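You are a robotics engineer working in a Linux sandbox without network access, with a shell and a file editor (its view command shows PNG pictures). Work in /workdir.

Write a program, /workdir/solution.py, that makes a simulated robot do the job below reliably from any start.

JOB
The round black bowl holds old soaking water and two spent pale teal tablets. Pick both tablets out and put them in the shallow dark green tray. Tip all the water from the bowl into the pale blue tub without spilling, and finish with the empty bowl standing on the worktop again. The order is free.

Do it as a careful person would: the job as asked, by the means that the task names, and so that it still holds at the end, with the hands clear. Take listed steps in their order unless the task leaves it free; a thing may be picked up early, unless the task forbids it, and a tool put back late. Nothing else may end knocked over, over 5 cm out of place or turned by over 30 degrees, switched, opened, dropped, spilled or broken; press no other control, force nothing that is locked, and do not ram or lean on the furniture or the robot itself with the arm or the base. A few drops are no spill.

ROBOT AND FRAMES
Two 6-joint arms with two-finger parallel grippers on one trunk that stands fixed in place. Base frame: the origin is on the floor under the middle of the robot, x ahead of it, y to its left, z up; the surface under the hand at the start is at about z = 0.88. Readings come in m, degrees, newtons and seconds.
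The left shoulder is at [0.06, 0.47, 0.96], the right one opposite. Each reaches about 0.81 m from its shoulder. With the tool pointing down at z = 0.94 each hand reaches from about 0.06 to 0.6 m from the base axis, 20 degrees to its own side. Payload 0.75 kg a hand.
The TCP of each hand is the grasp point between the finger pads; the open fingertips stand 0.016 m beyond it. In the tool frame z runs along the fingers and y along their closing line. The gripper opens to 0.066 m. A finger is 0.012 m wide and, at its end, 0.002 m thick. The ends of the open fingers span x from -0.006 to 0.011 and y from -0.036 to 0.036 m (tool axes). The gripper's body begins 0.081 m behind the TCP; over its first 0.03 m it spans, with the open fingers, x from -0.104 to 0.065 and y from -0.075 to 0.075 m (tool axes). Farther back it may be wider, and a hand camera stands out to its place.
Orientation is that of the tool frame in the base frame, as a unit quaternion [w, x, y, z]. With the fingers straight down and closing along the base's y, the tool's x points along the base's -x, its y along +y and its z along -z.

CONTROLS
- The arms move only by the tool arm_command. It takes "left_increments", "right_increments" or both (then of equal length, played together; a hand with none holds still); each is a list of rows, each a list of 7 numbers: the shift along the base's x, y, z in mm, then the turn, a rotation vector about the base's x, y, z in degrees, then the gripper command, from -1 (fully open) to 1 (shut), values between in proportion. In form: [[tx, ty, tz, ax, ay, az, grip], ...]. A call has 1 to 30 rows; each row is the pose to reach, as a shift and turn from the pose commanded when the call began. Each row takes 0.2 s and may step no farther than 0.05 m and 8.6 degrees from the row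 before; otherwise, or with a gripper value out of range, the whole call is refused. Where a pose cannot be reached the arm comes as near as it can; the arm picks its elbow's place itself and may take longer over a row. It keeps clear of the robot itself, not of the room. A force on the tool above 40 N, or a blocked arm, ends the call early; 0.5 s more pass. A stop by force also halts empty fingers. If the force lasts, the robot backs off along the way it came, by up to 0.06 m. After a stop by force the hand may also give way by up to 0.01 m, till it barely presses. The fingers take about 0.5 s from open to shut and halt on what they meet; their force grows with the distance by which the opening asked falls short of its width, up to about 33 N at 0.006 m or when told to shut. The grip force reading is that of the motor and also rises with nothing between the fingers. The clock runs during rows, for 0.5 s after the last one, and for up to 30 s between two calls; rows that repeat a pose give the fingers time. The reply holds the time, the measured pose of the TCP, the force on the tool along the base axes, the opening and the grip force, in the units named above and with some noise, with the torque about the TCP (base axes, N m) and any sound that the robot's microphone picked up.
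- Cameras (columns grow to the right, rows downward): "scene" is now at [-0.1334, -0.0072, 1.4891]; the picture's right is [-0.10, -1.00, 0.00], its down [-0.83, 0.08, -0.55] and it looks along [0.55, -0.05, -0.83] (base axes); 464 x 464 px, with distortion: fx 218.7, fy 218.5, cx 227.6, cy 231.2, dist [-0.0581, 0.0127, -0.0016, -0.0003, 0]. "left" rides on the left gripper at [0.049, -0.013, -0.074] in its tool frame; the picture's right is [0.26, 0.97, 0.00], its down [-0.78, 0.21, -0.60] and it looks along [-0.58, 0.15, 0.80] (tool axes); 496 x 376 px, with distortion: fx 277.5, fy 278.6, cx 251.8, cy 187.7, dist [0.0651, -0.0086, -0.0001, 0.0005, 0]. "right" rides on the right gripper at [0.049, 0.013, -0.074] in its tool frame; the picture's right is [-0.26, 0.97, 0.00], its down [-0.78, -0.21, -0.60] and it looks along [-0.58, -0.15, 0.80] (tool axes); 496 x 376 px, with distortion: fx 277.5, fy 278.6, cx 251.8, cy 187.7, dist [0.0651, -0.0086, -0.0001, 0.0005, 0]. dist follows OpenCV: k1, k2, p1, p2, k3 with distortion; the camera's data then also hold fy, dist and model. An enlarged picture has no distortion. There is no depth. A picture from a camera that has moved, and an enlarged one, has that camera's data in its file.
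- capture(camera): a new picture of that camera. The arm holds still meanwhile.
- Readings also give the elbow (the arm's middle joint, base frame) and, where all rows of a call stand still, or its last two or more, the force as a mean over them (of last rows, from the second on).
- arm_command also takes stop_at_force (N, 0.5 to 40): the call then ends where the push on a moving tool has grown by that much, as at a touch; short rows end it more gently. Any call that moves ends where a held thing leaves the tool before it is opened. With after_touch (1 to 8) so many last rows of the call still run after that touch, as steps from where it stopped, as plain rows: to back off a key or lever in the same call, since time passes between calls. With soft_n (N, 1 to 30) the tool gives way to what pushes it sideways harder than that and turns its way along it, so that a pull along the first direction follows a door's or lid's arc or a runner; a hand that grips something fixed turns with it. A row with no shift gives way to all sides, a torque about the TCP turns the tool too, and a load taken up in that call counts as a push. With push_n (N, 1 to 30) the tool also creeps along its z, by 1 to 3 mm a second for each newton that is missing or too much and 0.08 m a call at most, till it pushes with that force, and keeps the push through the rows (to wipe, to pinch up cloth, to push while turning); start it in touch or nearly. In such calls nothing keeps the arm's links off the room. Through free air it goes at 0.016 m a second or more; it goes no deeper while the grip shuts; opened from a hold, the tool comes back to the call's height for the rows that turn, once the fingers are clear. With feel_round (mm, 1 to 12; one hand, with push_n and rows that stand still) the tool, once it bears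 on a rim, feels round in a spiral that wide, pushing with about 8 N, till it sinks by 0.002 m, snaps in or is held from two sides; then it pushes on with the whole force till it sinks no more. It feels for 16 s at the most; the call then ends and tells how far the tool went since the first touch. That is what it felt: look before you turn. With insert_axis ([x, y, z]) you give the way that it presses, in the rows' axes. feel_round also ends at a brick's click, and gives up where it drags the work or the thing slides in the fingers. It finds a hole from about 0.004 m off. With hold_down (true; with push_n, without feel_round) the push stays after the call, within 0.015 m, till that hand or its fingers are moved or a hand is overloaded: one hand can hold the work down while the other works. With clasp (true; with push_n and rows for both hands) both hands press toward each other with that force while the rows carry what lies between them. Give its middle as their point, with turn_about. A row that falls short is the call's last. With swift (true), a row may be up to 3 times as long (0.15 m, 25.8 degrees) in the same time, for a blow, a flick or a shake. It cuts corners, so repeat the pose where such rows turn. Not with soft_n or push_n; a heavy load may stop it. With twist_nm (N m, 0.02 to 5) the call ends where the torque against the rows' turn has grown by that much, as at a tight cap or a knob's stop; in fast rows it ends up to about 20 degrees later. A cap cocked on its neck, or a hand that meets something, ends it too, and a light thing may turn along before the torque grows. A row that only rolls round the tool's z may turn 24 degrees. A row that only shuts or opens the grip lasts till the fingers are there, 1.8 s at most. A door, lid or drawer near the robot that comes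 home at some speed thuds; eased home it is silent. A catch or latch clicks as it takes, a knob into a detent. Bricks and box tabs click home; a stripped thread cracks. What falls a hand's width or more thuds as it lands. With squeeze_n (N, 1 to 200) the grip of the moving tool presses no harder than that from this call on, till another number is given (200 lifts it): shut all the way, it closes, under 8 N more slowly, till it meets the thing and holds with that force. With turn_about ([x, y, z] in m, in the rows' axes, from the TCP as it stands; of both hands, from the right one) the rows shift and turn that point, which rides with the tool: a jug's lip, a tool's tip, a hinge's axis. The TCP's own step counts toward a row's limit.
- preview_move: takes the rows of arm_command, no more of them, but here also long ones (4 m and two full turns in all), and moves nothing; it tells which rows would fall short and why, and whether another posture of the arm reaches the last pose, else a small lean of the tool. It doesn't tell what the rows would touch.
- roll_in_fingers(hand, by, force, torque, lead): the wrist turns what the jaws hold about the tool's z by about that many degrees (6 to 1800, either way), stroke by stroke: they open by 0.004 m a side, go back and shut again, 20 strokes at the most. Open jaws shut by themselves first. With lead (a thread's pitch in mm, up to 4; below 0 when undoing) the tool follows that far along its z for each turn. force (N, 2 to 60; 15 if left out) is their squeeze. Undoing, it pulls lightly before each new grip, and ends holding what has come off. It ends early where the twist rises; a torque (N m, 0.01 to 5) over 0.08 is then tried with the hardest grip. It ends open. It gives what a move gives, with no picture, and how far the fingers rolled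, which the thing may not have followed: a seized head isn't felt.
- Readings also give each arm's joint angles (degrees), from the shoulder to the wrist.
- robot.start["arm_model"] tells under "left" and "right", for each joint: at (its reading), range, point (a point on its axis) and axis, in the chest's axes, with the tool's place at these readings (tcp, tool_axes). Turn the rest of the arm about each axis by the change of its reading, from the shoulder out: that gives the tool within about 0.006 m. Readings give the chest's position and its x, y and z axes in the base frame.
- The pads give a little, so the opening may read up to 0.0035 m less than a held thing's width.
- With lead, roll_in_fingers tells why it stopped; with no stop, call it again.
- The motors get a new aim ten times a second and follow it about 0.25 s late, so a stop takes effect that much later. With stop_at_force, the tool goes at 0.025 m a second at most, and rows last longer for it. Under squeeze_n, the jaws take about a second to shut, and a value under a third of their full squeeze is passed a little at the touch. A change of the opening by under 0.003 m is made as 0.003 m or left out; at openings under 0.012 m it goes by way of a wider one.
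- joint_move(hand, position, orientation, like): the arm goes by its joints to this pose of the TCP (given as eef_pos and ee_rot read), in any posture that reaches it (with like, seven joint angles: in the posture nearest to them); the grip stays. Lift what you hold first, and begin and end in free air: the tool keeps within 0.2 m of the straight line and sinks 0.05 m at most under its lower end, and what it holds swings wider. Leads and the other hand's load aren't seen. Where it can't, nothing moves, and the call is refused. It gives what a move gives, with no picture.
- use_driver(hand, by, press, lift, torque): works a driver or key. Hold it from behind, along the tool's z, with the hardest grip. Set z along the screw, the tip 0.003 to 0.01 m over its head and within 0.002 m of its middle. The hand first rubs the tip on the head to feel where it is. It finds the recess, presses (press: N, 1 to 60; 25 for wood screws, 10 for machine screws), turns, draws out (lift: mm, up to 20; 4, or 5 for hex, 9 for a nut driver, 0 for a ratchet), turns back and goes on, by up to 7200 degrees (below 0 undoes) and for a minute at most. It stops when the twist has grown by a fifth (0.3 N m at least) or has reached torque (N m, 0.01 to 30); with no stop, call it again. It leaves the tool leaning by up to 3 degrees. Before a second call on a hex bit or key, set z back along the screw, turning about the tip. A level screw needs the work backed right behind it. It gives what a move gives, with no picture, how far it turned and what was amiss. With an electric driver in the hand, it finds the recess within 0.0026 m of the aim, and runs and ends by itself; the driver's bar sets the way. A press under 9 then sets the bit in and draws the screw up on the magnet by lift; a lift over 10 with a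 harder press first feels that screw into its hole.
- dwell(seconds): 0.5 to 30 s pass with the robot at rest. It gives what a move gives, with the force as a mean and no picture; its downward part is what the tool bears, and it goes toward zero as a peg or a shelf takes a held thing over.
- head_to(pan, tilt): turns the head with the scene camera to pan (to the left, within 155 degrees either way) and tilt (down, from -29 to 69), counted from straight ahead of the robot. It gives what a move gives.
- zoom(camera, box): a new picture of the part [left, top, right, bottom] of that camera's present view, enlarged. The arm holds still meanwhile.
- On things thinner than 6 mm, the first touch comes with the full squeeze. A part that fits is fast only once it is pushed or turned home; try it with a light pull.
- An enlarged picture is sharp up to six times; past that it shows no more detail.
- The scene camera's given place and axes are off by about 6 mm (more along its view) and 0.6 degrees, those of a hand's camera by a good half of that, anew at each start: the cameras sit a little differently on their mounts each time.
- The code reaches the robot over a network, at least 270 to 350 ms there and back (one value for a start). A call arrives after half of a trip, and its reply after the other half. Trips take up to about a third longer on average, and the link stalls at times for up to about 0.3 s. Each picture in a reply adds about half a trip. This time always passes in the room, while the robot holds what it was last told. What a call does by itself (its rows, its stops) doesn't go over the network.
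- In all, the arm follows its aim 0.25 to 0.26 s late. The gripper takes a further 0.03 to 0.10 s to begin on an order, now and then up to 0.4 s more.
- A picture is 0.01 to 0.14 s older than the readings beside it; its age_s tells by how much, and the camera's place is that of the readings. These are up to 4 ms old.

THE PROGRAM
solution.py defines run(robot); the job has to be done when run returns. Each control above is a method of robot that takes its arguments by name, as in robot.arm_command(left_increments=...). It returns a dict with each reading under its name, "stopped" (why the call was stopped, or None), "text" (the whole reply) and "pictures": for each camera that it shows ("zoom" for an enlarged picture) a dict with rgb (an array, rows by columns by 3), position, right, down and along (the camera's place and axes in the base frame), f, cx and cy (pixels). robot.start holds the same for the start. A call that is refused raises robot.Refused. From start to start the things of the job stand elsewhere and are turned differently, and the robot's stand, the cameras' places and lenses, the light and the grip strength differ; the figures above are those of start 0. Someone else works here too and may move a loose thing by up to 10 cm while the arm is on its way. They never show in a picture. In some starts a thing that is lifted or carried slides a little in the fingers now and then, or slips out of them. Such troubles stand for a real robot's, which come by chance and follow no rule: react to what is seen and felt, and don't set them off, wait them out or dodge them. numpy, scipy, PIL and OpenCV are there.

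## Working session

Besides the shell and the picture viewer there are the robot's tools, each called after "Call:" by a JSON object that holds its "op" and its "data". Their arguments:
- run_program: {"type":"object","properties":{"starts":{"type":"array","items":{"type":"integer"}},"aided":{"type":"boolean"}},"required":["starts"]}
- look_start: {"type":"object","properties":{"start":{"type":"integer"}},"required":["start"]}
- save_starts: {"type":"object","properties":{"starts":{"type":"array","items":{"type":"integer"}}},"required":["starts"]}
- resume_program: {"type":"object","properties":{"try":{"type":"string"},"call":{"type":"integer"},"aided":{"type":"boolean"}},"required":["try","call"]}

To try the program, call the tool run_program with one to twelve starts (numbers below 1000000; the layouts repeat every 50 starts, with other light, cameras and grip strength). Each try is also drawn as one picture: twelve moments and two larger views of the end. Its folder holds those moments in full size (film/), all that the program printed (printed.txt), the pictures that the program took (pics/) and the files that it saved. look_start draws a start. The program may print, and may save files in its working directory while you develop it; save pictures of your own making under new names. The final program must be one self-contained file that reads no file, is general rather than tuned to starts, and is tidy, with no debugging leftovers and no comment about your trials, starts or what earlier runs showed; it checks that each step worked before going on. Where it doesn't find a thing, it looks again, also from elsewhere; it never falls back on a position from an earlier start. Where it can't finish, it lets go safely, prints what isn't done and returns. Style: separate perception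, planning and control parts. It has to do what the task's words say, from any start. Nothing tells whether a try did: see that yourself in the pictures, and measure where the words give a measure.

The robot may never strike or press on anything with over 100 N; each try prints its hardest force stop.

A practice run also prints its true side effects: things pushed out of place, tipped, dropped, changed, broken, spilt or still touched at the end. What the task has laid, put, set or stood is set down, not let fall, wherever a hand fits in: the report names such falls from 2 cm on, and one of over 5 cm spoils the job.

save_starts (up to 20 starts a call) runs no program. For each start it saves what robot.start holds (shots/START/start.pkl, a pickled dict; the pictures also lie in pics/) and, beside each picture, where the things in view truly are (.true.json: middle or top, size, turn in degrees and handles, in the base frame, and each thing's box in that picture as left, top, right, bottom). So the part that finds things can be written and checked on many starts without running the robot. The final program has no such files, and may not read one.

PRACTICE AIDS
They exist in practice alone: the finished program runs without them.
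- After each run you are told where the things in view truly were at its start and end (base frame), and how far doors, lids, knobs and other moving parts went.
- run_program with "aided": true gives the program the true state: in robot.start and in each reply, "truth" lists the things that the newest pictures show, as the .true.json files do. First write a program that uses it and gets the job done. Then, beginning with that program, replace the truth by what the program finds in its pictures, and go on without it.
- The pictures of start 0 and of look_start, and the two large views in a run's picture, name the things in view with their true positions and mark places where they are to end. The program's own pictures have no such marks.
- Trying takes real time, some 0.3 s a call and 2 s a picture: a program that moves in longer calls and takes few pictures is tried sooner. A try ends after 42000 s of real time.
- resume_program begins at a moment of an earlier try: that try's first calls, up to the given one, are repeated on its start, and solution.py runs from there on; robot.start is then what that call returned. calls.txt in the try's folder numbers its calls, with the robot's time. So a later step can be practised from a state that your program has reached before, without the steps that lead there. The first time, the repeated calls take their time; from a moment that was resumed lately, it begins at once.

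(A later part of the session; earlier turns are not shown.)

```bash
cd /workdir/dev; wc -l p*.py dev_log.py; cat mk.sh; cat p0_head.py; cat dev_log.py
```

```text
  110 p0_head.py
  393 p1_perception.py
  270 p2_planning.py
  544 p3_control.py
   10 pics.py
   38 dev_log.py
 1365 total
#!/bin/bash
cd /workdir/dev; cat p0_head.py p1_perception.py p2_planning.py p3_control.py "$@" > ../solution.py
"""Move two tablets from a bowl of water to a tray, empty the bowl into a tub, and stand it back.

Perception: the scene camera maps the worktop. A hand camera matches the worktop's speckle against
that map, which tells where the hand truly is; things are found by fitting their outlines.
Planning: grasps and the pour are chosen among candidates by reach and clearance.
Control: moves are closed on the readings, and every step is checked before the next one.
"""
import copy
import itertools
from dataclasses import dataclass

import cv2
import numpy as np
from scipy import ndimage
from scipy.optimize import least_squares
from scipy.spatial.transform import Rotation

# Sizes are in metres and angles in degrees.
WORKTOP = 0.88
FLOOR = 0.005                       # thickness of a vessel's floor
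BOWL_RADIUS, BOWL_FOOT_RADIUS, BOWL_HEIGHT, WALL = 0.0515, 0.0425, 0.061, 0.002
TABLET_RADIUS, TABLET_HEIGHT = 0.012, 0.007
BOX_SIZES = {"tray": (0.11, 0.12, 0.03), "tub": (0.14, 0.11, 0.035)}
FULL_GAP = 0.066
TIP = np.array([0.0036, 0.0, 0.016])   # middle of the fingertips in the tool frame
AHEAD, LEFT, UP = np.eye(3)
HANDS, VESSELS = ("left", "right"), ("bowl", "tray", "tub")


class Trouble(Exception):
    """A step did not work."""


def unit(v):
    return v / np.maximum(np.linalg.norm(v, axis=-1, keepdims=True), 1e-9)


def heading(angle):
    angle = np.radians(angle)
    return np.stack([np.cos(angle), np.sin(angle), np.zeros_like(angle)], -1)


def bearing(v):
    return np.degrees(np.arctan2(v[..., 1], v[..., 0]))


def wrap(angle):
    return (angle + 180) % 360 - 180


def turn(axis, angle):
    """Rotation matrices about an axis; axis and angle may be arrays."""
    vectors = np.radians(angle)[..., None] * np.asarray(axis, float)
    return Rotation.from_rotvec(vectors.reshape(-1, 3)).as_matrix().reshape(*vectors.shape, 3)


def turn_between(start, end):
    """Rotation vector, in degrees, that takes one orientation to another."""
    return Rotation.from_matrix(end @ start.T).as_rotvec(degrees=True)


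def combinations(*choices):
    """One flat array per list of choices, which together run through all combinations."""
    return [values.ravel() for values in np.meshgrid(*choices, indexing="ij")]


@dataclass
class Pose:
    """A position with axes, or a whole array of them."""
    position: np.ndarray
    axes: np.ndarray

    def __matmul__(self, other):
        return Pose(self.position + (self.axes @ other.position[..., None])[..., 0], self.axes @ other.axes)

    def __getitem__(self, index):
        return Pose(self.position[index], self.axes[index])

    def apply(self, points):
        origin = self.position if self.position.ndim == 1 else self.position[..., None, :]
        return points @ np.swapaxes(self.axes, -1, -2) + origin

    def inverse(self):
        back = np.swapaxes(self.axes, -1, -2)
        return Pose(-(back @ self.position[..., None])[..., 0], back)

    def moved(self, shift=(0, 0, 0), rotation=(0, 0, 0)):
        return Pose(self.position + shift, turn(rotation, 1) @ self.axes)

    def backed(self, distance):
        return Pose(self.position - distance * self.axes[..., 2], self.axes)


def tip_pose(tip, axes):
    """Tool pose that has the fingertips at a point."""
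    return Pose(tip - axes @ TIP, axes)


def read_pose(reply, hand):
    w, x, y, z = reply[hand + "_ee_rot"]
    return Pose(np.array(reply[hand + "_eef_pos"]), Rotation.from_quat([x, y, z, w]).as_matrix())


def finger_points(gap, side, lengths):
    """Corners of one wedge-shaped finger's cross-sections at these distances from its tip."""
    return np.array([[x, side * (gap / 2 + depth), TIP[2] - s] for s in lengths
                     for x in (TIP[0] - 0.005 - 0.334 * s, TIP[0] + 0.005 + 0.211 * s)
                     for depth in (0.086 * s, 0.0017 + 0.402 * s)])




import pickle
class Logged:
    def __init__(s,r): s.r=r; s.start=r.start; s.Refused=r.Refused; s.log=[]; s.notes=[]
    def __getattr__(s,n):
        def f(**k):
            o=getattr(s.r,n)(**k); s.log.append((n,k,o)); return o
        return f
def _fmt(x):
    if isinstance(x,Thing): return '%s(%.4f %.4f y%.0f s%.2f)'%(x.name,*x.foot[:2],x.yaw,x.support)
    if isinstance(x,(list,tuple)): return '['+' '.join(map(_fmt,x))+']'
    if isinstance(x,Pose): return 'P%s yaw%.0f lean%.0f'%(x.position.round(4),bearing(-x.axes[:,0]),lean_of(x)) if x.position.ndim==1 else 'Poses'
    if isinstance(x,(float,np.ndarray)): return str(np.round(x,4))
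    return type(x).__name__ if isinstance(x,(View,Arm)) else str(x)
def note(*a): LOG.notes.append((len(LOG.log),' '.join(map(_fmt,a))))
def _wrap(owner,name,after):
    g=globals(); f=g[name] if owner is None else getattr(owner,name)
    def w(*a,**k):
        try: r=f(*a,**k)
        except Trouble as e: note(name,'TROUBLE',str(e)[:150]); raise
        note(name,*after(r,*a)); return r
    if owner is None: g[name]=w
    else: setattr(owner,name,w)
_wrap(None,'find_vessel',lambda r,v,n,*a:[n,r])
_wrap(None,'find_tablets',lambda r,*a:[r])
_wrap(None,'range_error',lambda r,*a:[r])
_wrap(Arm,'look',lambda r,s,*a:[s.hand,r[1],(s.reach.shift*1000).round(1),turn_between(np.eye(3),s.reach.twist).round(1),'mount',((s.mount.position-s.nominal.position)*1000).round(1),float(s.mount_support)])
_wrap(Arm,'lower',lambda r,s,g,*a:[s.hand,'miss',((s.pose.position-g.position)*1000).round(1),'F',s.upward_force,g,'margin',float(s.reach.margin(g))])
_wrap(Arm,'set_gap',lambda r,s,g:[s.hand,g,'->',s.gap])
for _n in ('pick_tablet','place_tablet','take_bowl','stand_bowl','pour','check_result','survey','move_tablets','bring_bowl_nearer'): _wrap(Job,_n,lambda r,*a:[r])
_run=run
def run(robot):
    global LOG
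    LOG=Logged(robot)
    try: _run(LOG)
    finally:
        if not hasattr(robot,'replay'): pickle.dump(dict(start=robot.start,log=LOG.log,notes=LOG.notes),open('log.pkl','wb'))
```

```bash
cd /workdir/dev; cat p1_perception.py
```

```text
# ---------------------------------------------------------------------------------- perception

class Grid:
    """A raster over the work area: rows run along x and columns along y."""

    def __init__(self, step, low=(0.16, -0.5), high=(0.8, 0.5)):
        self.step, self.low = step, np.array(low)
        self.xy = np.stack(np.meshgrid(*[np.arange(a, b, step) for a, b in zip(low, high)], indexing="ij"), -1)

    def at(self, z):
        return np.dstack([self.xy, np.full(self.xy.shape[:2], z)])

    def cells(self, points):
        return np.rint((points[..., :2] - self.low) / self.step).astype(np.int32)

    def lookup(self, image, points):
        cells = self.cells(points)
        return image[np.clip(cells[..., 0], 0, image.shape[0] - 1), np.clip(cells[..., 1], 0, image.shape[1] - 1)]


FINE, COARSE = Grid(0.001), Grid(0.004)
MIDDLE = (np.abs(COARSE.xy - [0.42, 0]) < [0.12, 0.35]).all(-1)     # mostly bare worktop
WITHIN_REACH = (COARSE.xy[..., 0] < 0.73) & (np.abs(COARSE.xy[..., 1]) < 0.42)


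class View:
    """A picture together with the camera that took it."""

    def __init__(self, picture):
        self.rgb = picture["rgb"].astype(np.float32)
        u, _, vt = np.linalg.svd(np.array([picture["right"], picture["down"], picture["along"]]).T)
        self.pose = Pose(np.array(picture["position"], float), u @ vt)
        self.lens = np.array([[picture["f"], 0, picture["cx"]],
                              [0, picture.get("fy", picture["f"]), picture["cy"]], [0, 0, 1.0]])
        self.dist = np.array(picture.get("dist", np.zeros(5)), float)
        self.open = np.ones(self.rgb.shape[:2], bool)

    def seen_from(self, pose):
        view = copy.copy(self)
        view.pose = pose
        return view

    def blinded(self, bodies):
        """The view with what lies behind some convex bodies left out of account."""
        view = copy.copy(self)
        covered = np.any([silhouette(self, body) for body in bodies], 0)
        view.open = ~ndimage.binary_dilation(covered, iterations=4)
        return view

    def project(self, points):
        local = (points - self.pose.position) @ self.pose.axes
        depth = np.maximum(local[..., 2], 1e-4)
        x, y = local[..., 0] / depth, local[..., 1] / depth
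        r2 = np.minimum(x * x + y * y, 3.0)
        k1, k2, p1, p2, k3 = self.dist
        gain = 1 + r2 * (k1 + r2 * (k2 + r2 * k3))
        bent = np.stack([x * gain + 2 * p1 * x * y + p2 * (r2 + 2 * x * x),
                         y * gain + 2 * p2 * x * y + p1 * (r2 + 2 * y * y)], -1)
        pixels = bent * self.lens[[0, 1], [0, 1]] + self.lens[:2, 2]
        return np.where((r2 < 3.0)[..., None], pixels, -1e3)

    def rays(self, pixels):
        flat = cv2.undistortPoints(np.asarray(pixels, float).reshape(-1, 1, 2), self.lens, self.dist)[:, 0]
        return np.c_[flat, np.ones(len(flat))] @ self.pose.axes.T

    def on_level(self, pixels, z):
        rays = self.rays(pixels)
        return self.pose.position + rays * ((z - self.pose.position[2]) / rays[:, 2:])

    def from_above(self, image, points):
        """Resamples an image of this view on a raster of points; what is out of view is 0."""
        pixels = self.project(points).astype(np.float32)
        return cv2.remap(image, pixels[..., 0], pixels[..., 1], cv2.INTER_LINEAR)

    def balance(self, bare):
        """Derives colour measures that are relative to the bare worktop, given as a mask on COARSE."""
        samples = self.from_above(self.rgb, COARSE.at(WORKTOP))[bare]
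        samples = samples[samples.min(1) > 0]
        if len(samples) < 50:
            samples = self.rgb.reshape(-1, 3)
        level = samples.mean(1)
        grey = np.median(samples[level >= 0.5 * np.percentile(level, 90)], 0)
        smooth = cv2.GaussianBlur(self.rgb, (0, 0), 1.2)
        red, green, blue = np.moveaxis(np.log((smooth + 2) / (grey + 2)), -1, 0)
        self.light, self.greenness, self.blueness = (red + green + blue) / 3, green - red, blue - green
        self.glare = smooth.max(2) > 248
        self.brightness = (self.rgb / grey).mean(2)
        self.teal = (self.rgb / grey) @ np.float32([-1, 0.5, 0.5])
        return self

    def likeness(self, name):
        """How well each pixel's colour suits a thing, from 0 to 1."""
        def above(value, low, high):
            return np.clip((value - low) / (high - low), 0, 1)

        light, green, blue = self.light, self.greenness, self.blueness
        if name == "bowl":
            return above(-light, 0.4, 0.7) * above(blue - green, -0.17, -0.09)
        if name == "tray":
            return above(green - blue, 0.08, 0.17) * above(green, 0.05, 0.11) * above(-light, -0.15, 0.05)
        if name == "tub":
            return np.maximum(above(green + blue, 0.06, 0.14) * above(blue, -0.02, 0.03), self.glare) * above(light, -0.3, -0.05)
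        if name == "tablet":
            return above(green, 0.12, 0.22) * above(blue, -0.04, 0.01) * above(light, -0.9, -0.5)
        tint = np.maximum(np.abs(green), np.maximum(np.abs(blue), np.abs(green + blue)))
        return ((tint < 0.08) & (light > -0.55) & (light < 0.45) & ~self.glare).astype(np.float32)


def ring(radius, z, count=48):
    angles = np.linspace(0, 2 * np.pi, count, endpoint=False)
    return np.c_[radius * np.cos(angles), radius * np.sin(angles), np.full(count, z)]


def rounded_box(length, width, z, corner=0.012):
    points = ring(corner, z, 24) @ turn(UP, 7.5).T
    points[:, :2] += np.sign(points[:, :2]) * [length / 2 - corner, width / 2 - corner]
    return points


SHAPES = {"bowl": np.r_[ring(BOWL_FOOT_RADIUS, 0), ring(BOWL_RADIUS, BOWL_HEIGHT)],
          "tablet": np.r_[ring(TABLET_RADIUS, 0, 24), ring(TABLET_RADIUS, TABLET_HEIGHT, 24)],
          **{name: np.r_[rounded_box(a - 0.004, b - 0.004, 0.002), rounded_box(a, b, h)]
             for name, (a, b, h) in BOX_SIZES.items()}}


@dataclass(eq=False)
class Thing:
    name: str
    foot: np.ndarray        # the middle of its underside
    yaw: float = 0.0
    support: float = 0.0    # the share of its outline that the picture bore out

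    @property
    def pose(self):
        return Pose(self.foot, turn(UP, self.yaw))

    @property
    def points(self):
        return self.pose.apply(SHAPES[self.name])

    @property
    def height(self):
        return SHAPES[self.name][:, 2].max()

    def distance(self, point):
        return np.linalg.norm(point[..., :2] - self.foot[:2], axis=-1)

    def outside_by(self, points):
        """Level distance of points from the rim: negative within it."""
        if self.name not in BOX_SIZES:
            return self.distance(points) - SHAPES[self.name][:, 0].max()
        beyond = np.abs(self.pose.inverse().apply(points)[..., :2]) - np.array(BOX_SIZES[self.name][:2]) / 2 + 0.012
        return np.linalg.norm(np.maximum(beyond, 0), axis=-1) + np.minimum(beyond.max(-1), 0) - 0.012


def outline_weights(pixels, spacing):
    """Evenly spaced samples of a convex outline, as blends of its corners, and their outward normals."""
    hull = cv2.convexHull(pixels.astype(np.float32), returnPoints=False)[:, 0]
    edges = pixels[np.roll(hull, -1)] - pixels[hull]
    lengths = np.maximum(np.linalg.norm(edges, axis=1), 1e-6)
    starts = np.cumsum(lengths) - lengths
    along = np.arange(0, lengths.sum(), max(spacing, lengths.sum() / 300))
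    edge = np.searchsorted(starts, along, side="right") - 1
    share = (along - starts[edge]) / lengths[edge]
    weights = np.zeros((len(along), len(pixels)))
    weights[np.arange(len(along)), hull[edge]] = 1 - share
    weights[np.arange(len(along)), np.roll(hull, -1)[edge]] += share
    normals = unit(edges[edge] @ np.array([[0.0, -1.0], [1.0, 0.0]]))
    outward = np.sign(((weights @ pixels - pixels.mean(0)) * normals).sum(1, keepdims=True))
    return weights, normals * outward


def fit_outlines(view, image, bodies, start, reaches, contrast, prior):
    """Fits convex bodies to the places where an image falls off from their inside to their outside.

    bodies(values) gives a list of point sets; prior is how far each value may be expected to stray.
    Returns the values and the share of the outline in sight that lies on such an edge.
    """
    values, support, image = np.array(start, float), 0.0, np.where(view.open, image, np.nan)
    for reach in reaches:
        samples = [outline_weights(view.project(body), 2.0) for body in bodies(values)]
        normals = np.vstack([normal for _, normal in samples])

        def outline(v):
            return view.project(np.vstack([w @ body for (w, _), body in zip(samples, bodies(v))]))

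        steps = np.arange(-reach - 3, reach + 3.1, 0.5)
        lines = outline(values)[:, None] + normals[:, None] * steps[:, None]
        profile = ndimage.map_coordinates(image, [lines[..., 1], lines[..., 0]], order=1, cval=np.nan)
        fall = np.nan_to_num(-ndimage.gaussian_filter1d(profile, 2.0, axis=1, order=1))[:, 5:-5]
        rows, peak = np.arange(len(fall)), fall[:, 1:-1].argmax(1) + 1
        before, best, after = fall[rows, peak - 1], fall[rows, peak], fall[rows, peak + 1]
        found = (best > contrast / 8) & (best >= np.maximum(before, after))
        if found.sum() < 8:
            return values, 0.0
        offset = steps[peak + 5] + 0.25 * (before - after) / np.minimum(before - 2 * best + after, -1e-9)
        edges = outline(values) + normals * np.where(found, offset, 0)[:, None]

        def misfit(v):
            return np.r_[((outline(v) - edges) * normals).sum(1)[found], (v - start) / prior]

        values = least_squares(misfit, values, loss="cauchy", f_scale=max(0.7, reach / 6), x_scale=prior).x
        in_sight = np.isfinite(profile).all(1).sum()
        support = (np.abs(misfit(values)[:found.sum()]) < 2.0).sum() / max(in_sight, found.sum(), 0.6 * len(found))
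    return values, support


def fit_thing(view, guess, slack):
    """Refines where a thing stands, given a guess that is good to about slack."""
    image, contrast = {"bowl": (-view.brightness, 0.1), "tablet": (cv2.GaussianBlur(view.teal, (0, 0), 0.8), 0.05)
                       }.get(guess.name) or (view.likeness(guess.name), 0.3)
    reach = np.clip(slack * view.lens[0, 0] / np.linalg.norm(guess.foot - view.pose.position), 3, 30)

    def placed(values, support=0.0):
        return Thing(guess.name, np.array([*values[:2], guess.foot[2]]), values[2], support)

    prior = np.array([0.02, 0.02, 20.0 if guess.name in BOX_SIZES else 0.01])
    return placed(*fit_outlines(view, image, lambda v: [placed(v).points], [*guess.foot[:2], guess.yaw],
                                (reach, max(reach / 2, 3), 3), contrast, prior))


def silhouette(view, points):
    mask = np.zeros(view.rgb.shape[:2], np.uint8)
    cv2.fillConvexPoly(mask, cv2.convexHull(np.rint(view.project(points)).astype(np.int32)), 1)
    return mask > 0


def disc(radius, step):
    size = 2 * int(radius / step) + 1
    return cv2.getStructuringElement(cv2.MORPH_ELLIPSE, (size, size)).astype(np.float32)


def blobs(view, name, grid, z, radius, allowed=True, count=3):
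    """The places, best first, where a patch of a thing's colour and size stands out."""
    top = view.from_above(view.likeness(name) * view.open, grid.at(z))
    inner, middle, outer = [disc(radius * scale, grid.step) for scale in (0.9, 1.35, 1.8)]
    sums = [cv2.filter2D(top, -1, kernel, borderType=cv2.BORDER_CONSTANT) for kernel in (inner, middle, outer)]
    score = (sums[0] / inner.sum() - 0.8 * (sums[2] - sums[1]) / (outer.sum() - middle.sum())) * allowed
    places = []
    while len(places) < count and score.max() > 0.25:
        places.append(grid.xy[np.unravel_index(score.argmax(), score.shape)])
        score[np.linalg.norm(grid.xy - places[-1], axis=-1) < 1.5 * radius] = 0
    return places


def find_vessel(view, name, near=None):
    """The bowl, tray or tub in a view, optionally not far from where it was; None if it doesn't show."""
    likeness = view.likeness(name)
    allowed = WITHIN_REACH if near is None else near.distance(COARSE.xy) < 0.15

    def filling(thing):
        mask = silhouette(view, thing.points) & view.open
        return likeness[mask].mean() if mask.any() else 0.0

    found = [] if near is None else [fit_thing(view, near, 0.008)]
    middle = WORKTOP + SHAPES[name][:, 2].max() * 0.55
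    for place in blobs(view, name, COARSE, middle, 0.05 if name == "bowl" else 0.06, allowed):
        guesses = [Thing(name, np.array([*place, WORKTOP]), yaw) for yaw in range(0, 1 if name == "bowl" else 180, 10)]
        guess = fit_thing(view, max(guesses, key=filling), 0.02)
        found += [fit_thing(view, Thing(name, guess.foot, guess.yaw + yaw), 0.008) for yaw in (0, 90)[:len(guesses)]]
    found = [thing for thing in found if thing.support > 0.45 and filling(thing) > 0.5]
    return max(found, key=lambda thing: thing.support * filling(thing), default=None)


def find_tablets(view, region, z):
    """The tablets, two at most, that lie at height z in a region given as a mask on COARSE."""
    if not region.any():
        return []
    grid = Grid(0.0015, COARSE.xy[region].min(0) - 0.025, COARSE.xy[region].max(0) + 0.025)
    tablets = []
    for place in blobs(view, "tablet", grid, z + 0.7 * TABLET_HEIGHT, TABLET_RADIUS, COARSE.lookup(region, grid.xy), 4):
        tablet = fit_thing(view, Thing("tablet", np.array([*place, z])), 0.005)
        if tablet.support > 0.45 and all(tablet.distance(other.foot) > TABLET_RADIUS for other in tablets):
            tablets.append(tablet)
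    return tablets[:2]


def speckle(view):
    """The worktop's grain as seen from above on FINE, and the mask of where it shows."""
    points = FINE.at(WORKTOP)
    level = np.log(view.from_above(view.brightness, points) + 0.04)
    grain = cv2.GaussianBlur(level, (0, 0), 1.0) - cv2.GaussianBlur(level, (0, 0), 3.5)
    plain = (view.from_above(view.likeness("worktop"), points) > 0.5) & (np.abs(grain) < 0.14)
    plain = cv2.erode(cv2.medianBlur(plain.astype(np.uint8), 3), np.ones((7, 7), np.uint8)) > 0
    return np.clip(grain, -0.06, 0.06) * plain, plain


class WorktopMap:
    """What the scene camera tells of the worktop: its grain, and where it is bare."""

    def __init__(self, views):
        self.eye = views[0].pose.position
        self.grain = np.zeros(FINE.xy.shape[:2], np.float32)
        plain = np.zeros(self.grain.shape, bool)
        for view in views:
            grain, shows = speckle(view)
            self.grain[shows & ~plain] = grain[shows & ~plain]
            plain |= shows
        energy = cv2.cornerMinEigenVal(cv2.GaussianBlur(self.grain, (0, 0), 1.0), 15)
        speckled = plain & (energy > 0.3 * np.median(energy[plain & COARSE.lookup(MIDDLE, FINE.xy)]))
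        patches, _ = ndimage.label(ndimage.binary_opening(FINE.lookup(speckled, COARSE.xy), np.ones((3, 3))))
        self.bare = patches == 1 + np.bincount(patches.ravel(), minlength=2)[1:].argmax()

    def covered(self, points):
        """The spots of the worktop that points hide from the scene camera."""
        sight = points - self.eye
        return self.eye + sight * (WORKTOP - self.eye[2]) / sight[..., 2:]

    def free(self, vessels):
        """Where on COARSE nothing but the vessels stands on the worktop."""
        hidden = np.zeros(self.bare.shape, np.uint8)
        for vessel in vessels:
            cv2.fillConvexPoly(hidden, cv2.convexHull(COARSE.cells(self.covered(vessel.points))[:, ::-1].copy()), 1)
        free = self.bare | ndimage.binary_dilation(hidden, iterations=3)
        return ~ndimage.binary_opening(np.pad(~free, 2, constant_values=True), np.ones((4, 4)))[2:-2, 2:-2]

    def clutter_heights(self, free):
        """The most that whatever stands beyond the free worktop can rise above it, on COARSE."""
        clutter = ~free & (COARSE.xy[..., 0] > np.percentile(COARSE.xy[free][:, 0], 15))
        heights, standing = np.zeros(free.shape), clutter.copy()
        for height in np.arange(0, 0.1, 0.005):
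            standing &= COARSE.lookup(clutter, self.covered(COARSE.at(WORKTOP + height)))
            heights += 0.005 * standing
        return ndimage.maximum_filter(heights, 5)

    def matches(self, view, reach, half=14):
        """Pixels of a view and the points of the map whose grain they show."""
        grain, plain = speckle(view)
        cover = cv2.blur(plain.astype(np.float32), (2 * half + 1,) * 2, borderType=cv2.BORDER_CONSTANT)
        cells = np.argwhere(cover[half:-half:10, half:-half:10] > 0.75) * 10 + half
        cells = cells[np.argsort(np.linalg.norm(FINE.xy[tuple(cells.T)] - view.pose.position[:2], axis=1))[:600]]
        padded, span = np.pad(self.grain, reach + half), 2 * (reach + half) + 1
        pairs = []
        for i, j in cells[::max(1, len(cells) // 200)]:
            patch = grain[i - half:i + half + 1, j - half:j + half + 1]
            score = cv2.matchTemplate(padded[i:i + span, j:j + span], patch, cv2.TM_CCORR_NORMED)
            a, b = np.unravel_index(score.argmax(), score.shape)
            if score[a, b] > 0.4 and 0 < min(a, b) and max(a, b) < 2 * reach:
                finer = [0.5 * (low - high) / min(low - 2 * peak + high, -1e-9)
                         for low, peak, high in (score[a - 1:a + 2, b], score[a, b - 1:b + 2])]
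                pairs.append([*FINE.xy[i, j], *(FINE.xy[i, j] + (np.array([a, b]) + finer - reach) * FINE.step)])
        pairs = np.reshape(pairs, (-1, 2, 2))
        return pairs[:, 0], pairs[:, 1]

    def locate(self, view):
        """The view with its camera's true pose, or None if too little of the worktop shows."""
        for reach in (45, 10, 4):
            seen, mapped = self.matches(view.balance(self.bare), reach)
            if len(seen) < 12:
                return None
            if reach > 10:
                _, agree = cv2.estimateAffine2D(seen * 1000, mapped * 1000, ransacReprojThreshold=2.5)
                seen, mapped = seen[agree[:, 0] > 0], mapped[agree[:, 0] > 0]
                if len(seen) < 8:
                    return None
            pixels = view.project(np.c_[seen, np.full(len(seen), WORKTOP)])

            def corrected(change):
                return view.seen_from(view.pose.moved(change[:3] / 1000, change[3:]))

            def misfit(change):
                miss = (corrected(change).on_level(pixels, WORKTOP)[:, :2] - mapped) * 1000
                return np.r_[miss.ravel(), change * [0.02, 0.02, 0.02, 0.05, 0.05, 0.05]]

            fit = least_squares(misfit, np.zeros(6), loss="cauchy", f_scale=1.0 if reach > 10 else 0.4)
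            view = corrected(fit.x)
        close = np.linalg.norm(fit.fun[:-6].reshape(-1, 2), axis=1) < 0.8
        spread = np.sqrt(np.linalg.eigvalsh(np.cov(mapped[close].T))) if close.sum() >= 25 else [0.0]
        return view.balance(self.bare) if min(spread) > 0.015 else None


def calibrate_mount(view, nominal, gap):
    """The hand camera's pose in the tool frame, from the outline of the fingers, and the support for it."""
    def fingers(change):
        correction = nominal @ nominal.moved(change[:3], change[3:]).inverse()
        return [correction.apply(finger_points(gap, side, (0, 0.035))) for side in (-1, 1)]

    prior = np.array([0.004, 0.004, 0.004, 0.1, 0.1, 0.1])
    change, support = fit_outlines(view.seen_from(nominal), -view.brightness, fingers, np.zeros(6),
                                   (30, 14, 6, 3), 0.12, prior)
    return nominal.moved(change[:3], change[3:]), support


def range_error(view, bowl):
    """The shift of a camera, in its own axes, that gives the bowl its known size."""
    def body(values):
        return [SHAPES["bowl"] * values[2] + [*values[:2], WORKTOP]]

    (x, y, scale), support = fit_outlines(view, -view.brightness, body, [*bowl.foot[:2], 1.0], (8, 4, 3), 0.1,
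                                          np.array([0.02, 0.02, 0.1]))
    if support < 0.6 or abs(scale - 1) > 0.06:
        return np.zeros(3)
    return (view.pose.position - [x, y, WORKTOP]) @ view.pose.axes * (1 / scale - 1)
```

```bash
cd /workdir/dev; cat p2_planning.py
```

```text
# ------------------------------------------------------------------------------------ planning

SHOULDERS = {"left": np.array([0.06, 0.47, 0.96]), "right": np.array([0.06, -0.47, 0.96])}
UPPER_ARM, FOREARM, HAND_LENGTH, STRETCH = 0.306, 0.3, 0.2, 0.598
DOWN = np.diag([-1.0, 1.0, -1.0])
TABLET_GAP, RIM_GAP = 0.032, 0.026      # how wide the fingers open for a grasp
PINCH_DEPTH = 0.024                     # how far the fingertips reach below the bowl's rim
RIM_LEVEL = WORKTOP + BOWL_HEIGHT
CARRY_LEVEL = WORKTOP + 0.06            # the underside of a carried bowl passes over tray and tub
TAPER = np.degrees(np.arctan2(BOWL_RADIUS - BOWL_FOOT_RADIUS, BOWL_HEIGHT))
TILTS = np.arange(0.0, 109.0, 6.0)
HAND_BODY = np.vstack([np.stack(combinations(*block), -1) for block in (
    ((-0.03, 0.03), (-0.08, -0.04, 0, 0.04, 0.08), (-0.081, -0.115)),       # rail
    ((0.067,), (-0.026, 0, 0.026), (-0.079, -0.105)),                       # camera
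    ((-0.11, -0.07), (-0.03, 0.03), (-0.1, -0.17)),                         # bracket
    ((-0.04, 0.04), (-0.04, 0.04), (-0.15, -0.2, -0.24)))])                 # wrist


def tool_axes(yaw, lean=0.0, bank=0.0):
    """Fingers that close across the heading yaw, tipped from straight down towards it by lean."""
    return turn(UP, yaw) @ turn(LEFT, -np.asarray(lean)) @ turn(AHEAD, bank) @ DOWN


def lean_of(pose):
    return np.degrees(np.arcsin(-pose.axes[2, 0]))


def both_fingers(gap, spacing):
    return np.vstack([finger_points(gap, side, np.arange(0, 0.08, spacing)) for side in (-1, 1)])


def swing(start, end):
    """Rotation vector, in degrees, of the shortest turn from one direction to another."""
    return unit(np.cross(start, end)) * np.degrees(np.arccos(np.clip(start @ end, -1, 1)))


class Reach:
    """What an arm can reach. Its true pose is the reading, moved by shift and turned by twist."""

    def __init__(self, hand):
        self.shoulder, self.shift, self.twist = SHOULDERS[hand], np.zeros(3), np.eye(3)

    def span(self, poses):
        return poses.position - self.shift - HAND_LENGTH * poses.axes[..., 2] @ self.twist - self.shoulder

    def margin(self, poses):
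        """How far, roughly in metres, the arm stays from its limits and from a straight wrist."""
        def angle(sine, cosine):
            return np.degrees(np.arctan2(sine.sum(-1), cosine.sum(-1)))

        x, y, z = np.moveaxis(self.twist.T @ poses.axes, -1, 0)
        span = self.span(poses)
        length = np.linalg.norm(span, axis=-1, keepdims=True)
        side = unit(np.cross(UP, span))
        along = (length ** 2 + UPPER_ARM ** 2 - FOREARM ** 2) / (2 * length)
        elbow = unit(span) * along + np.cross(unit(span), side) * np.sqrt(np.maximum(UPPER_ARM ** 2 - along ** 2, 0))
        forearm = unit(span - elbow)
        hinge = unit(np.cross(forearm, z))
        bend = angle(np.cross(forearm, z) * hinge, forearm * z)
        swivel, roll = angle(z * side, z * np.cross(side, forearm)), angle(-x * hinge, y * hinge)
        degrees = np.min([bend - 20, 122 - bend, 150 - np.abs(swivel), 168 - np.abs(roll)], 0)
        return np.min([STRETCH - length[..., 0], length[..., 0] - 0.25, elbow[..., 2] - 0.06, 0.002 * degrees], 0)

    def pulled_in(self, poses):
        """Poses, drawn level towards the shoulder where they would overstretch the arm."""
        span = self.span(poses)
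        level = span * [1, 1, 0]
        excess = np.linalg.norm(level, axis=-1, keepdims=True) - np.sqrt((STRETCH + 0.002) ** 2 - span[..., 2:] ** 2)
        return Pose(poses.position - unit(level) * np.maximum(excess, 0), poses.axes)

    def glide(self, start, end, step, step_angle):
        """Poses from start to end in even steps. The yaw goes the way round that the wrist allows."""
        def values(pose):
            outward = bearing(pose.position - self.shoulder)
            yaw = bearing(turn(swing(pose.axes[:, 2], -UP), 1) @ -pose.axes[:, 0])
            return np.r_[pose.position, outward + wrap(yaw - outward), turn_between(DOWN, turn(UP, -yaw) @ pose.axes)]

        first, last = values(start), values(end)
        if np.linalg.norm(turn_between(start.axes, end.axes)) < 20:
            last[3] = first[3] + wrap(last[3] - first[3])
        change = last - first
        count = max(np.linalg.norm(change[:3]) / step, (abs(change[3]) + np.linalg.norm(change[4:])) / step_angle, 1)
        blend = np.linspace(first, last, int(np.ceil(count)) + 1)[1:]
        return Pose(blend[:, :3], turn(UP, blend[:, 3]) @ turn(blend[:, 4:], 1) @ DOWN)


class Scene:
    """Where the things stand, and the room that they leave for a hand."""

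    def __init__(self, vessels, worktop):
        self.vessels, self.tablets = vessels, []
        self.free = worktop.free(vessels.values())
        self.clutter = worktop.clutter_heights(self.free)

    def holder(self, thing):
        """The name of the vessel that a thing lies in, if any."""
        return next((name for name, vessel in self.vessels.items() if vessel.outside_by(thing.foot) < 0), None)

    def tablets_in(self, name):
        return [tablet for tablet in self.tablets if self.holder(tablet) == name]

    def update(self, vessel):
        """Notes a vessel's new place, to which its tablets go along; tells how far it has moved."""
        shift = vessel.foot - self.vessels[vessel.name].foot
        for tablet in self.tablets_in(vessel.name):
            tablet.foot = tablet.foot + shift
        self.vessels[vessel.name] = vessel
        return np.linalg.norm(shift)

    def clearance(self, points, within=None, ignoring=()):
        """The least gap between each set of points and the things, from inside the vessel named within."""
        height, clutter = points[..., 2] - WORKTOP, COARSE.lookup(self.clutter, points)
        gaps = np.where(clutter > 0, height - clutter, 1.0)
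        for name, vessel in self.vessels.items():
            if name not in ignoring:
                above, beside = height - vessel.height, vessel.outside_by(points)
                if name == within:
                    beside = -beside - 2 * WALL + np.minimum(above, 0) * np.tan(np.radians(TAPER))
                gaps = np.minimum(gaps, np.maximum(beside, above))
        return gaps.min(-1)

    def body_clearance(self, poses, ignoring=()):
        points = poses.apply(HAND_BODY)
        return np.minimum(self.clearance(points, ignoring=ignoring), points[..., 2].min(-1) - WORKTOP)

    def tablet_clearance(self, points, but=None):
        gaps = [np.maximum(tablet.outside_by(points), points[..., 2] - tablet.foot[2] - TABLET_HEIGHT).min(-1)
                for tablet in self.tablets if tablet is not but]
        return np.min([np.ones(points.shape[:-2])] + gaps, 0)

    def free_spots(self, radius, ignoring=()):
        """Spots of the worktop that are bare for a radius around."""
        spots = COARSE.at(WORKTOP)[ndimage.distance_transform_edt(self.free) * COARSE.step > radius + 0.012]
        things = [vessel for name, vessel in self.vessels.items() if name not in ignoring] + self.tablets
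        return spots[np.all([thing.outside_by(spots) > radius for thing in things], 0)]


@dataclass
class Choice:
    """The best of some candidate poses, if there is any."""
    pose: Pose = None
    score: float = -np.inf

    @classmethod
    def among(cls, poses, scores, allowed):
        if not np.any(allowed):
            return cls()
        index = np.argmax(np.where(allowed, scores, -np.inf))
        return cls(poses[index], scores[index])


def tips_at(poses, level):
    """The poses straight along the fingers at which their tips are at a level."""
    return poses.backed(((level - (poses.position + poses.axes @ TIP)[..., 2]) / -poses.axes[..., 2, 2])[..., None])


def look_pose(mount, axes, target, distance):
    """The pose with given axes from which the hand camera sees a target just past the fingertips."""
    poses = Pose(target - axes @ (mount.position + distance * unit(TIP + [0, 0, 0.045] - mount.position)), axes)
    lowest = poses.apply(both_fingers(FULL_GAP, 0.07))[..., 2].min(-1)
    return poses.moved(np.maximum(RIM_LEVEL + 0.035 - lowest, 0)[..., None] * UP)


def plan_look(reach, mount, target, distance):
    """A pose for a look at a target, as straight from above as the arm allows."""
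    yaw, lean = combinations(np.arange(-90, 91, 15), np.arange(-15, 51, 5))
    poses = look_pose(mount, tool_axes(bearing(target - reach.shoulder) + yaw, lean), target, distance)
    return Choice.among(poses, -np.abs(lean + 10) - 0.1 * np.abs(yaw), reach.margin(poses) > 0.005)


def plan_pick(scene, reach, tablet, near=None):
    """A grasp of a tablet whose fingers fit past the walls around it, optionally with axes near given ones."""
    if near is None:
        axes = tool_axes(*combinations(np.arange(0, 360, 10), np.arange(-28, 41, 4), np.arange(-8, 9, 4)))
    else:
        axes = turn(np.stack(combinations(*[np.arange(-6, 7, 2)] * 2, np.arange(-12, 13, 4)), -1), 1) @ near
    grasps = tip_pose(tablet.foot + 0.002 * (UP + axes[..., 2]), axes)
    margin = np.minimum(reach.margin(grasps), reach.margin(tips_at(grasps, RIM_LEVEL + 0.012)))
    grasps, margin = grasps[margin > 0], margin[margin > 0]
    points = grasps.apply(both_fingers(TABLET_GAP, 0.005))
    room = np.min([scene.clearance(points, scene.holder(tablet)), scene.tablet_clearance(points, but=tablet),
                   scene.body_clearance(grasps) - 0.01], 0)
    bank, slant = np.abs(grasps.axes[:, 2, 1]), 1 + grasps.axes[:, 2, 2]
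    scores = np.minimum(room, 0.008) + 0.08 * np.minimum(margin, 0.03) - 0.02 * bank - 0.01 * slant
    return Choice.among(grasps, scores, room > (-0.001 if near is None else -0.003))


def plan_place(scene, reach, spots, grasp, near=None):
    """Where, among spots in order of preference, and how the tablet taken with a grasp is set down."""
    yaws, leans = np.arange(0, 360, 15), np.arange(-15, 51, 5)
    if near is not None:
        yaws, leans = bearing(-near.axes[:, 0]) + np.arange(-15, 16, 5), lean_of(near) + np.arange(-6, 7, 3)
    index, yaw, lean = combinations(np.arange(len(spots)), yaws, leans)
    poses = tip_pose(spots[index], tool_axes(yaw, lean))
    margin = np.minimum(reach.margin(poses), reach.margin(poses.moved(0.05 * UP)))
    poses, index, lean, margin = (values[margin > 0] for values in (poses, index, lean, margin))
    points = poses.apply(np.r_[both_fingers(TABLET_GAP + 0.004, 0.01), ring(TABLET_RADIUS, TIP[2], 8)])
    holder = scene.holder(Thing("tablet", spots[0]))
    room = np.min([scene.clearance(points, holder), scene.tablet_clearance(points) + 0.006,
                   scene.body_clearance(poses)], 0)
    tipping = np.abs(lean - lean_of(grasp))
    scores = np.minimum(room, 0.018) + 0.2 * np.minimum(margin, 0.025) - 0.00006 * tipping - 0.002 * index / len(spots)
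    return Choice.among(poses, scores, room > -0.03)


def tray_spots(scene):
    """Spots on the tray's floor that are clear of the tablets there, from the middle outward."""
    offsets = np.stack(combinations(*[np.arange(-0.028, 0.029, 0.007)] * 2, [FLOOR]), -1)
    spots = scene.vessels["tray"].pose.apply(offsets[np.argsort(np.linalg.norm(offsets, axis=1))])
    gaps = np.min([np.ones(len(spots))] + [tablet.distance(spots) for tablet in scene.tablets_in("tray")], 0)
    return spots[gaps >= min(0.034, gaps.max())]


def pinch(side, lean):
    """The tool's pose, in the bowl's frame, for a pinch of the rim at bearing 0.

    side is 1 or -1 for the two ways round; lean tips the fingers along the rim.
    """
    axes = turn(LEFT, TAPER) @ tool_axes(-90.0 * side, lean)
    radius = BOWL_RADIUS - 1.5 * WALL - 0.5 * PINCH_DEPTH * np.tan(np.radians(TAPER))
    middle = np.array([radius, 0, BOWL_HEIGHT - 0.5 * PINCH_DEPTH])
    return tip_pose(middle + axes[:, 2] * 0.5 * PINCH_DEPTH / -axes[2, 2], axes)


def plan_standing(scene, reach, hold, spots, cost, bearings=np.arange(0, 360, 10)):
    """The pose of the bowl, standing on one of some spots, in which a hand with a hold has most room."""
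    index, angle = combinations(np.arange(len(spots)), bearings)
    bowls = Pose(spots[index], turn(UP, angle))
    tools = bowls @ hold
    margin = np.minimum(reach.margin(tools), reach.margin(tools.moved((PINCH_DEPTH + 0.012) * UP)))
    room = np.minimum(scene.body_clearance(tools, ["bowl"]),
                      scene.clearance(tools.apply(both_fingers(RIM_GAP, 0.02)), ignoring=["bowl"]) + 0.01)
    return Choice.among(bowls, np.minimum(room, 0.025) + np.minimum(margin, 0.025) - cost[index],
                        (room > 0.014) & (margin > 0))


def plan_pour(scene, reach, hold):
    """The bowl's poses as it tips over the tub, with its lip as low as bowl and hand allow."""
    tub, towards = scene.vessels["tub"], np.arange(0, 360, 15)[:, None]
    lengthwise = np.abs(np.cos(np.radians(towards - tub.yaw)))
    axes = turn(UP, towards) @ turn(LEFT, TILTS)
    spout = tub.foot + (tub.height + 0.012) * UP + 0.012 * lengthwise[..., None] * heading(towards)
    tipped = Pose(spout - axes @ [BOWL_RADIUS, 0, BOWL_HEIGHT], axes)
    points = tipped.apply(SHAPES["bowl"])
    may_dip = np.clip(-tub.outside_by(points) - 0.016, 0, 0.025) * (TILTS > 40)[:, None]
    lift = np.maximum(WORKTOP + tub.height + 0.02 - may_dip - points[..., 2], 0).max(-1)
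    index, lip = combinations(np.arange(len(towards)), np.arange(75, 286, 15))
    bowls = Pose(tipped.position[index] + lift[index, :, None] * UP, axes[index] @ turn(UP, -lip[:, None]))
    within_reach = reach.margin(bowls @ hold).min(-1) > 0
    bowls, index = bowls[within_reach], index[within_reach]
    lowest = (bowls @ hold).apply(HAND_BODY)
    room = np.minimum(scene.clearance(lowest, ignoring=["bowl"]), lowest[..., 2].min(-1) - WORKTOP - 0.01)
    room = np.minimum(room, scene.clearance(bowls.apply(SHAPES["bowl"][::4]), ignoring=["bowl", "tub"]) + 0.025)
    extra = np.maximum(0.035 - room, 0)
    bowls = bowls.moved(extra[..., None] * UP)
    margin = reach.margin(bowls @ hold).min(-1)
    fall = (lift[index] + extra)[:, (TILTS > 50) & (TILTS < 90)].mean(-1)
    scores = np.minimum(margin, 0.05) + 0.02 * lengthwise[index, 0] - fall - 0.6 * extra.max(-1)
    return Choice.among(bowls, scores, (margin > 0) & (fall < 0.04))


def righting_poses(bowl):
    """The poses by which a bowl comes upright about the lowest point of its rim, at carrying height."""
    rim = ring(BOWL_RADIUS, BOWL_HEIGHT)
    lip = rim[bowl.apply(rim)[:, 2].argmin()]
    axes = turn(swing(bowl.axes[:, 2], UP), np.linspace(0, 1, 8)) @ bowl.axes
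    poses = Pose(bowl.apply(lip) - axes @ lip, axes)
    return poses.moved(np.maximum(CARRY_LEVEL - poses.apply(SHAPES["bowl"])[..., 2].min(-1), 0)[:, None] * UP)
```

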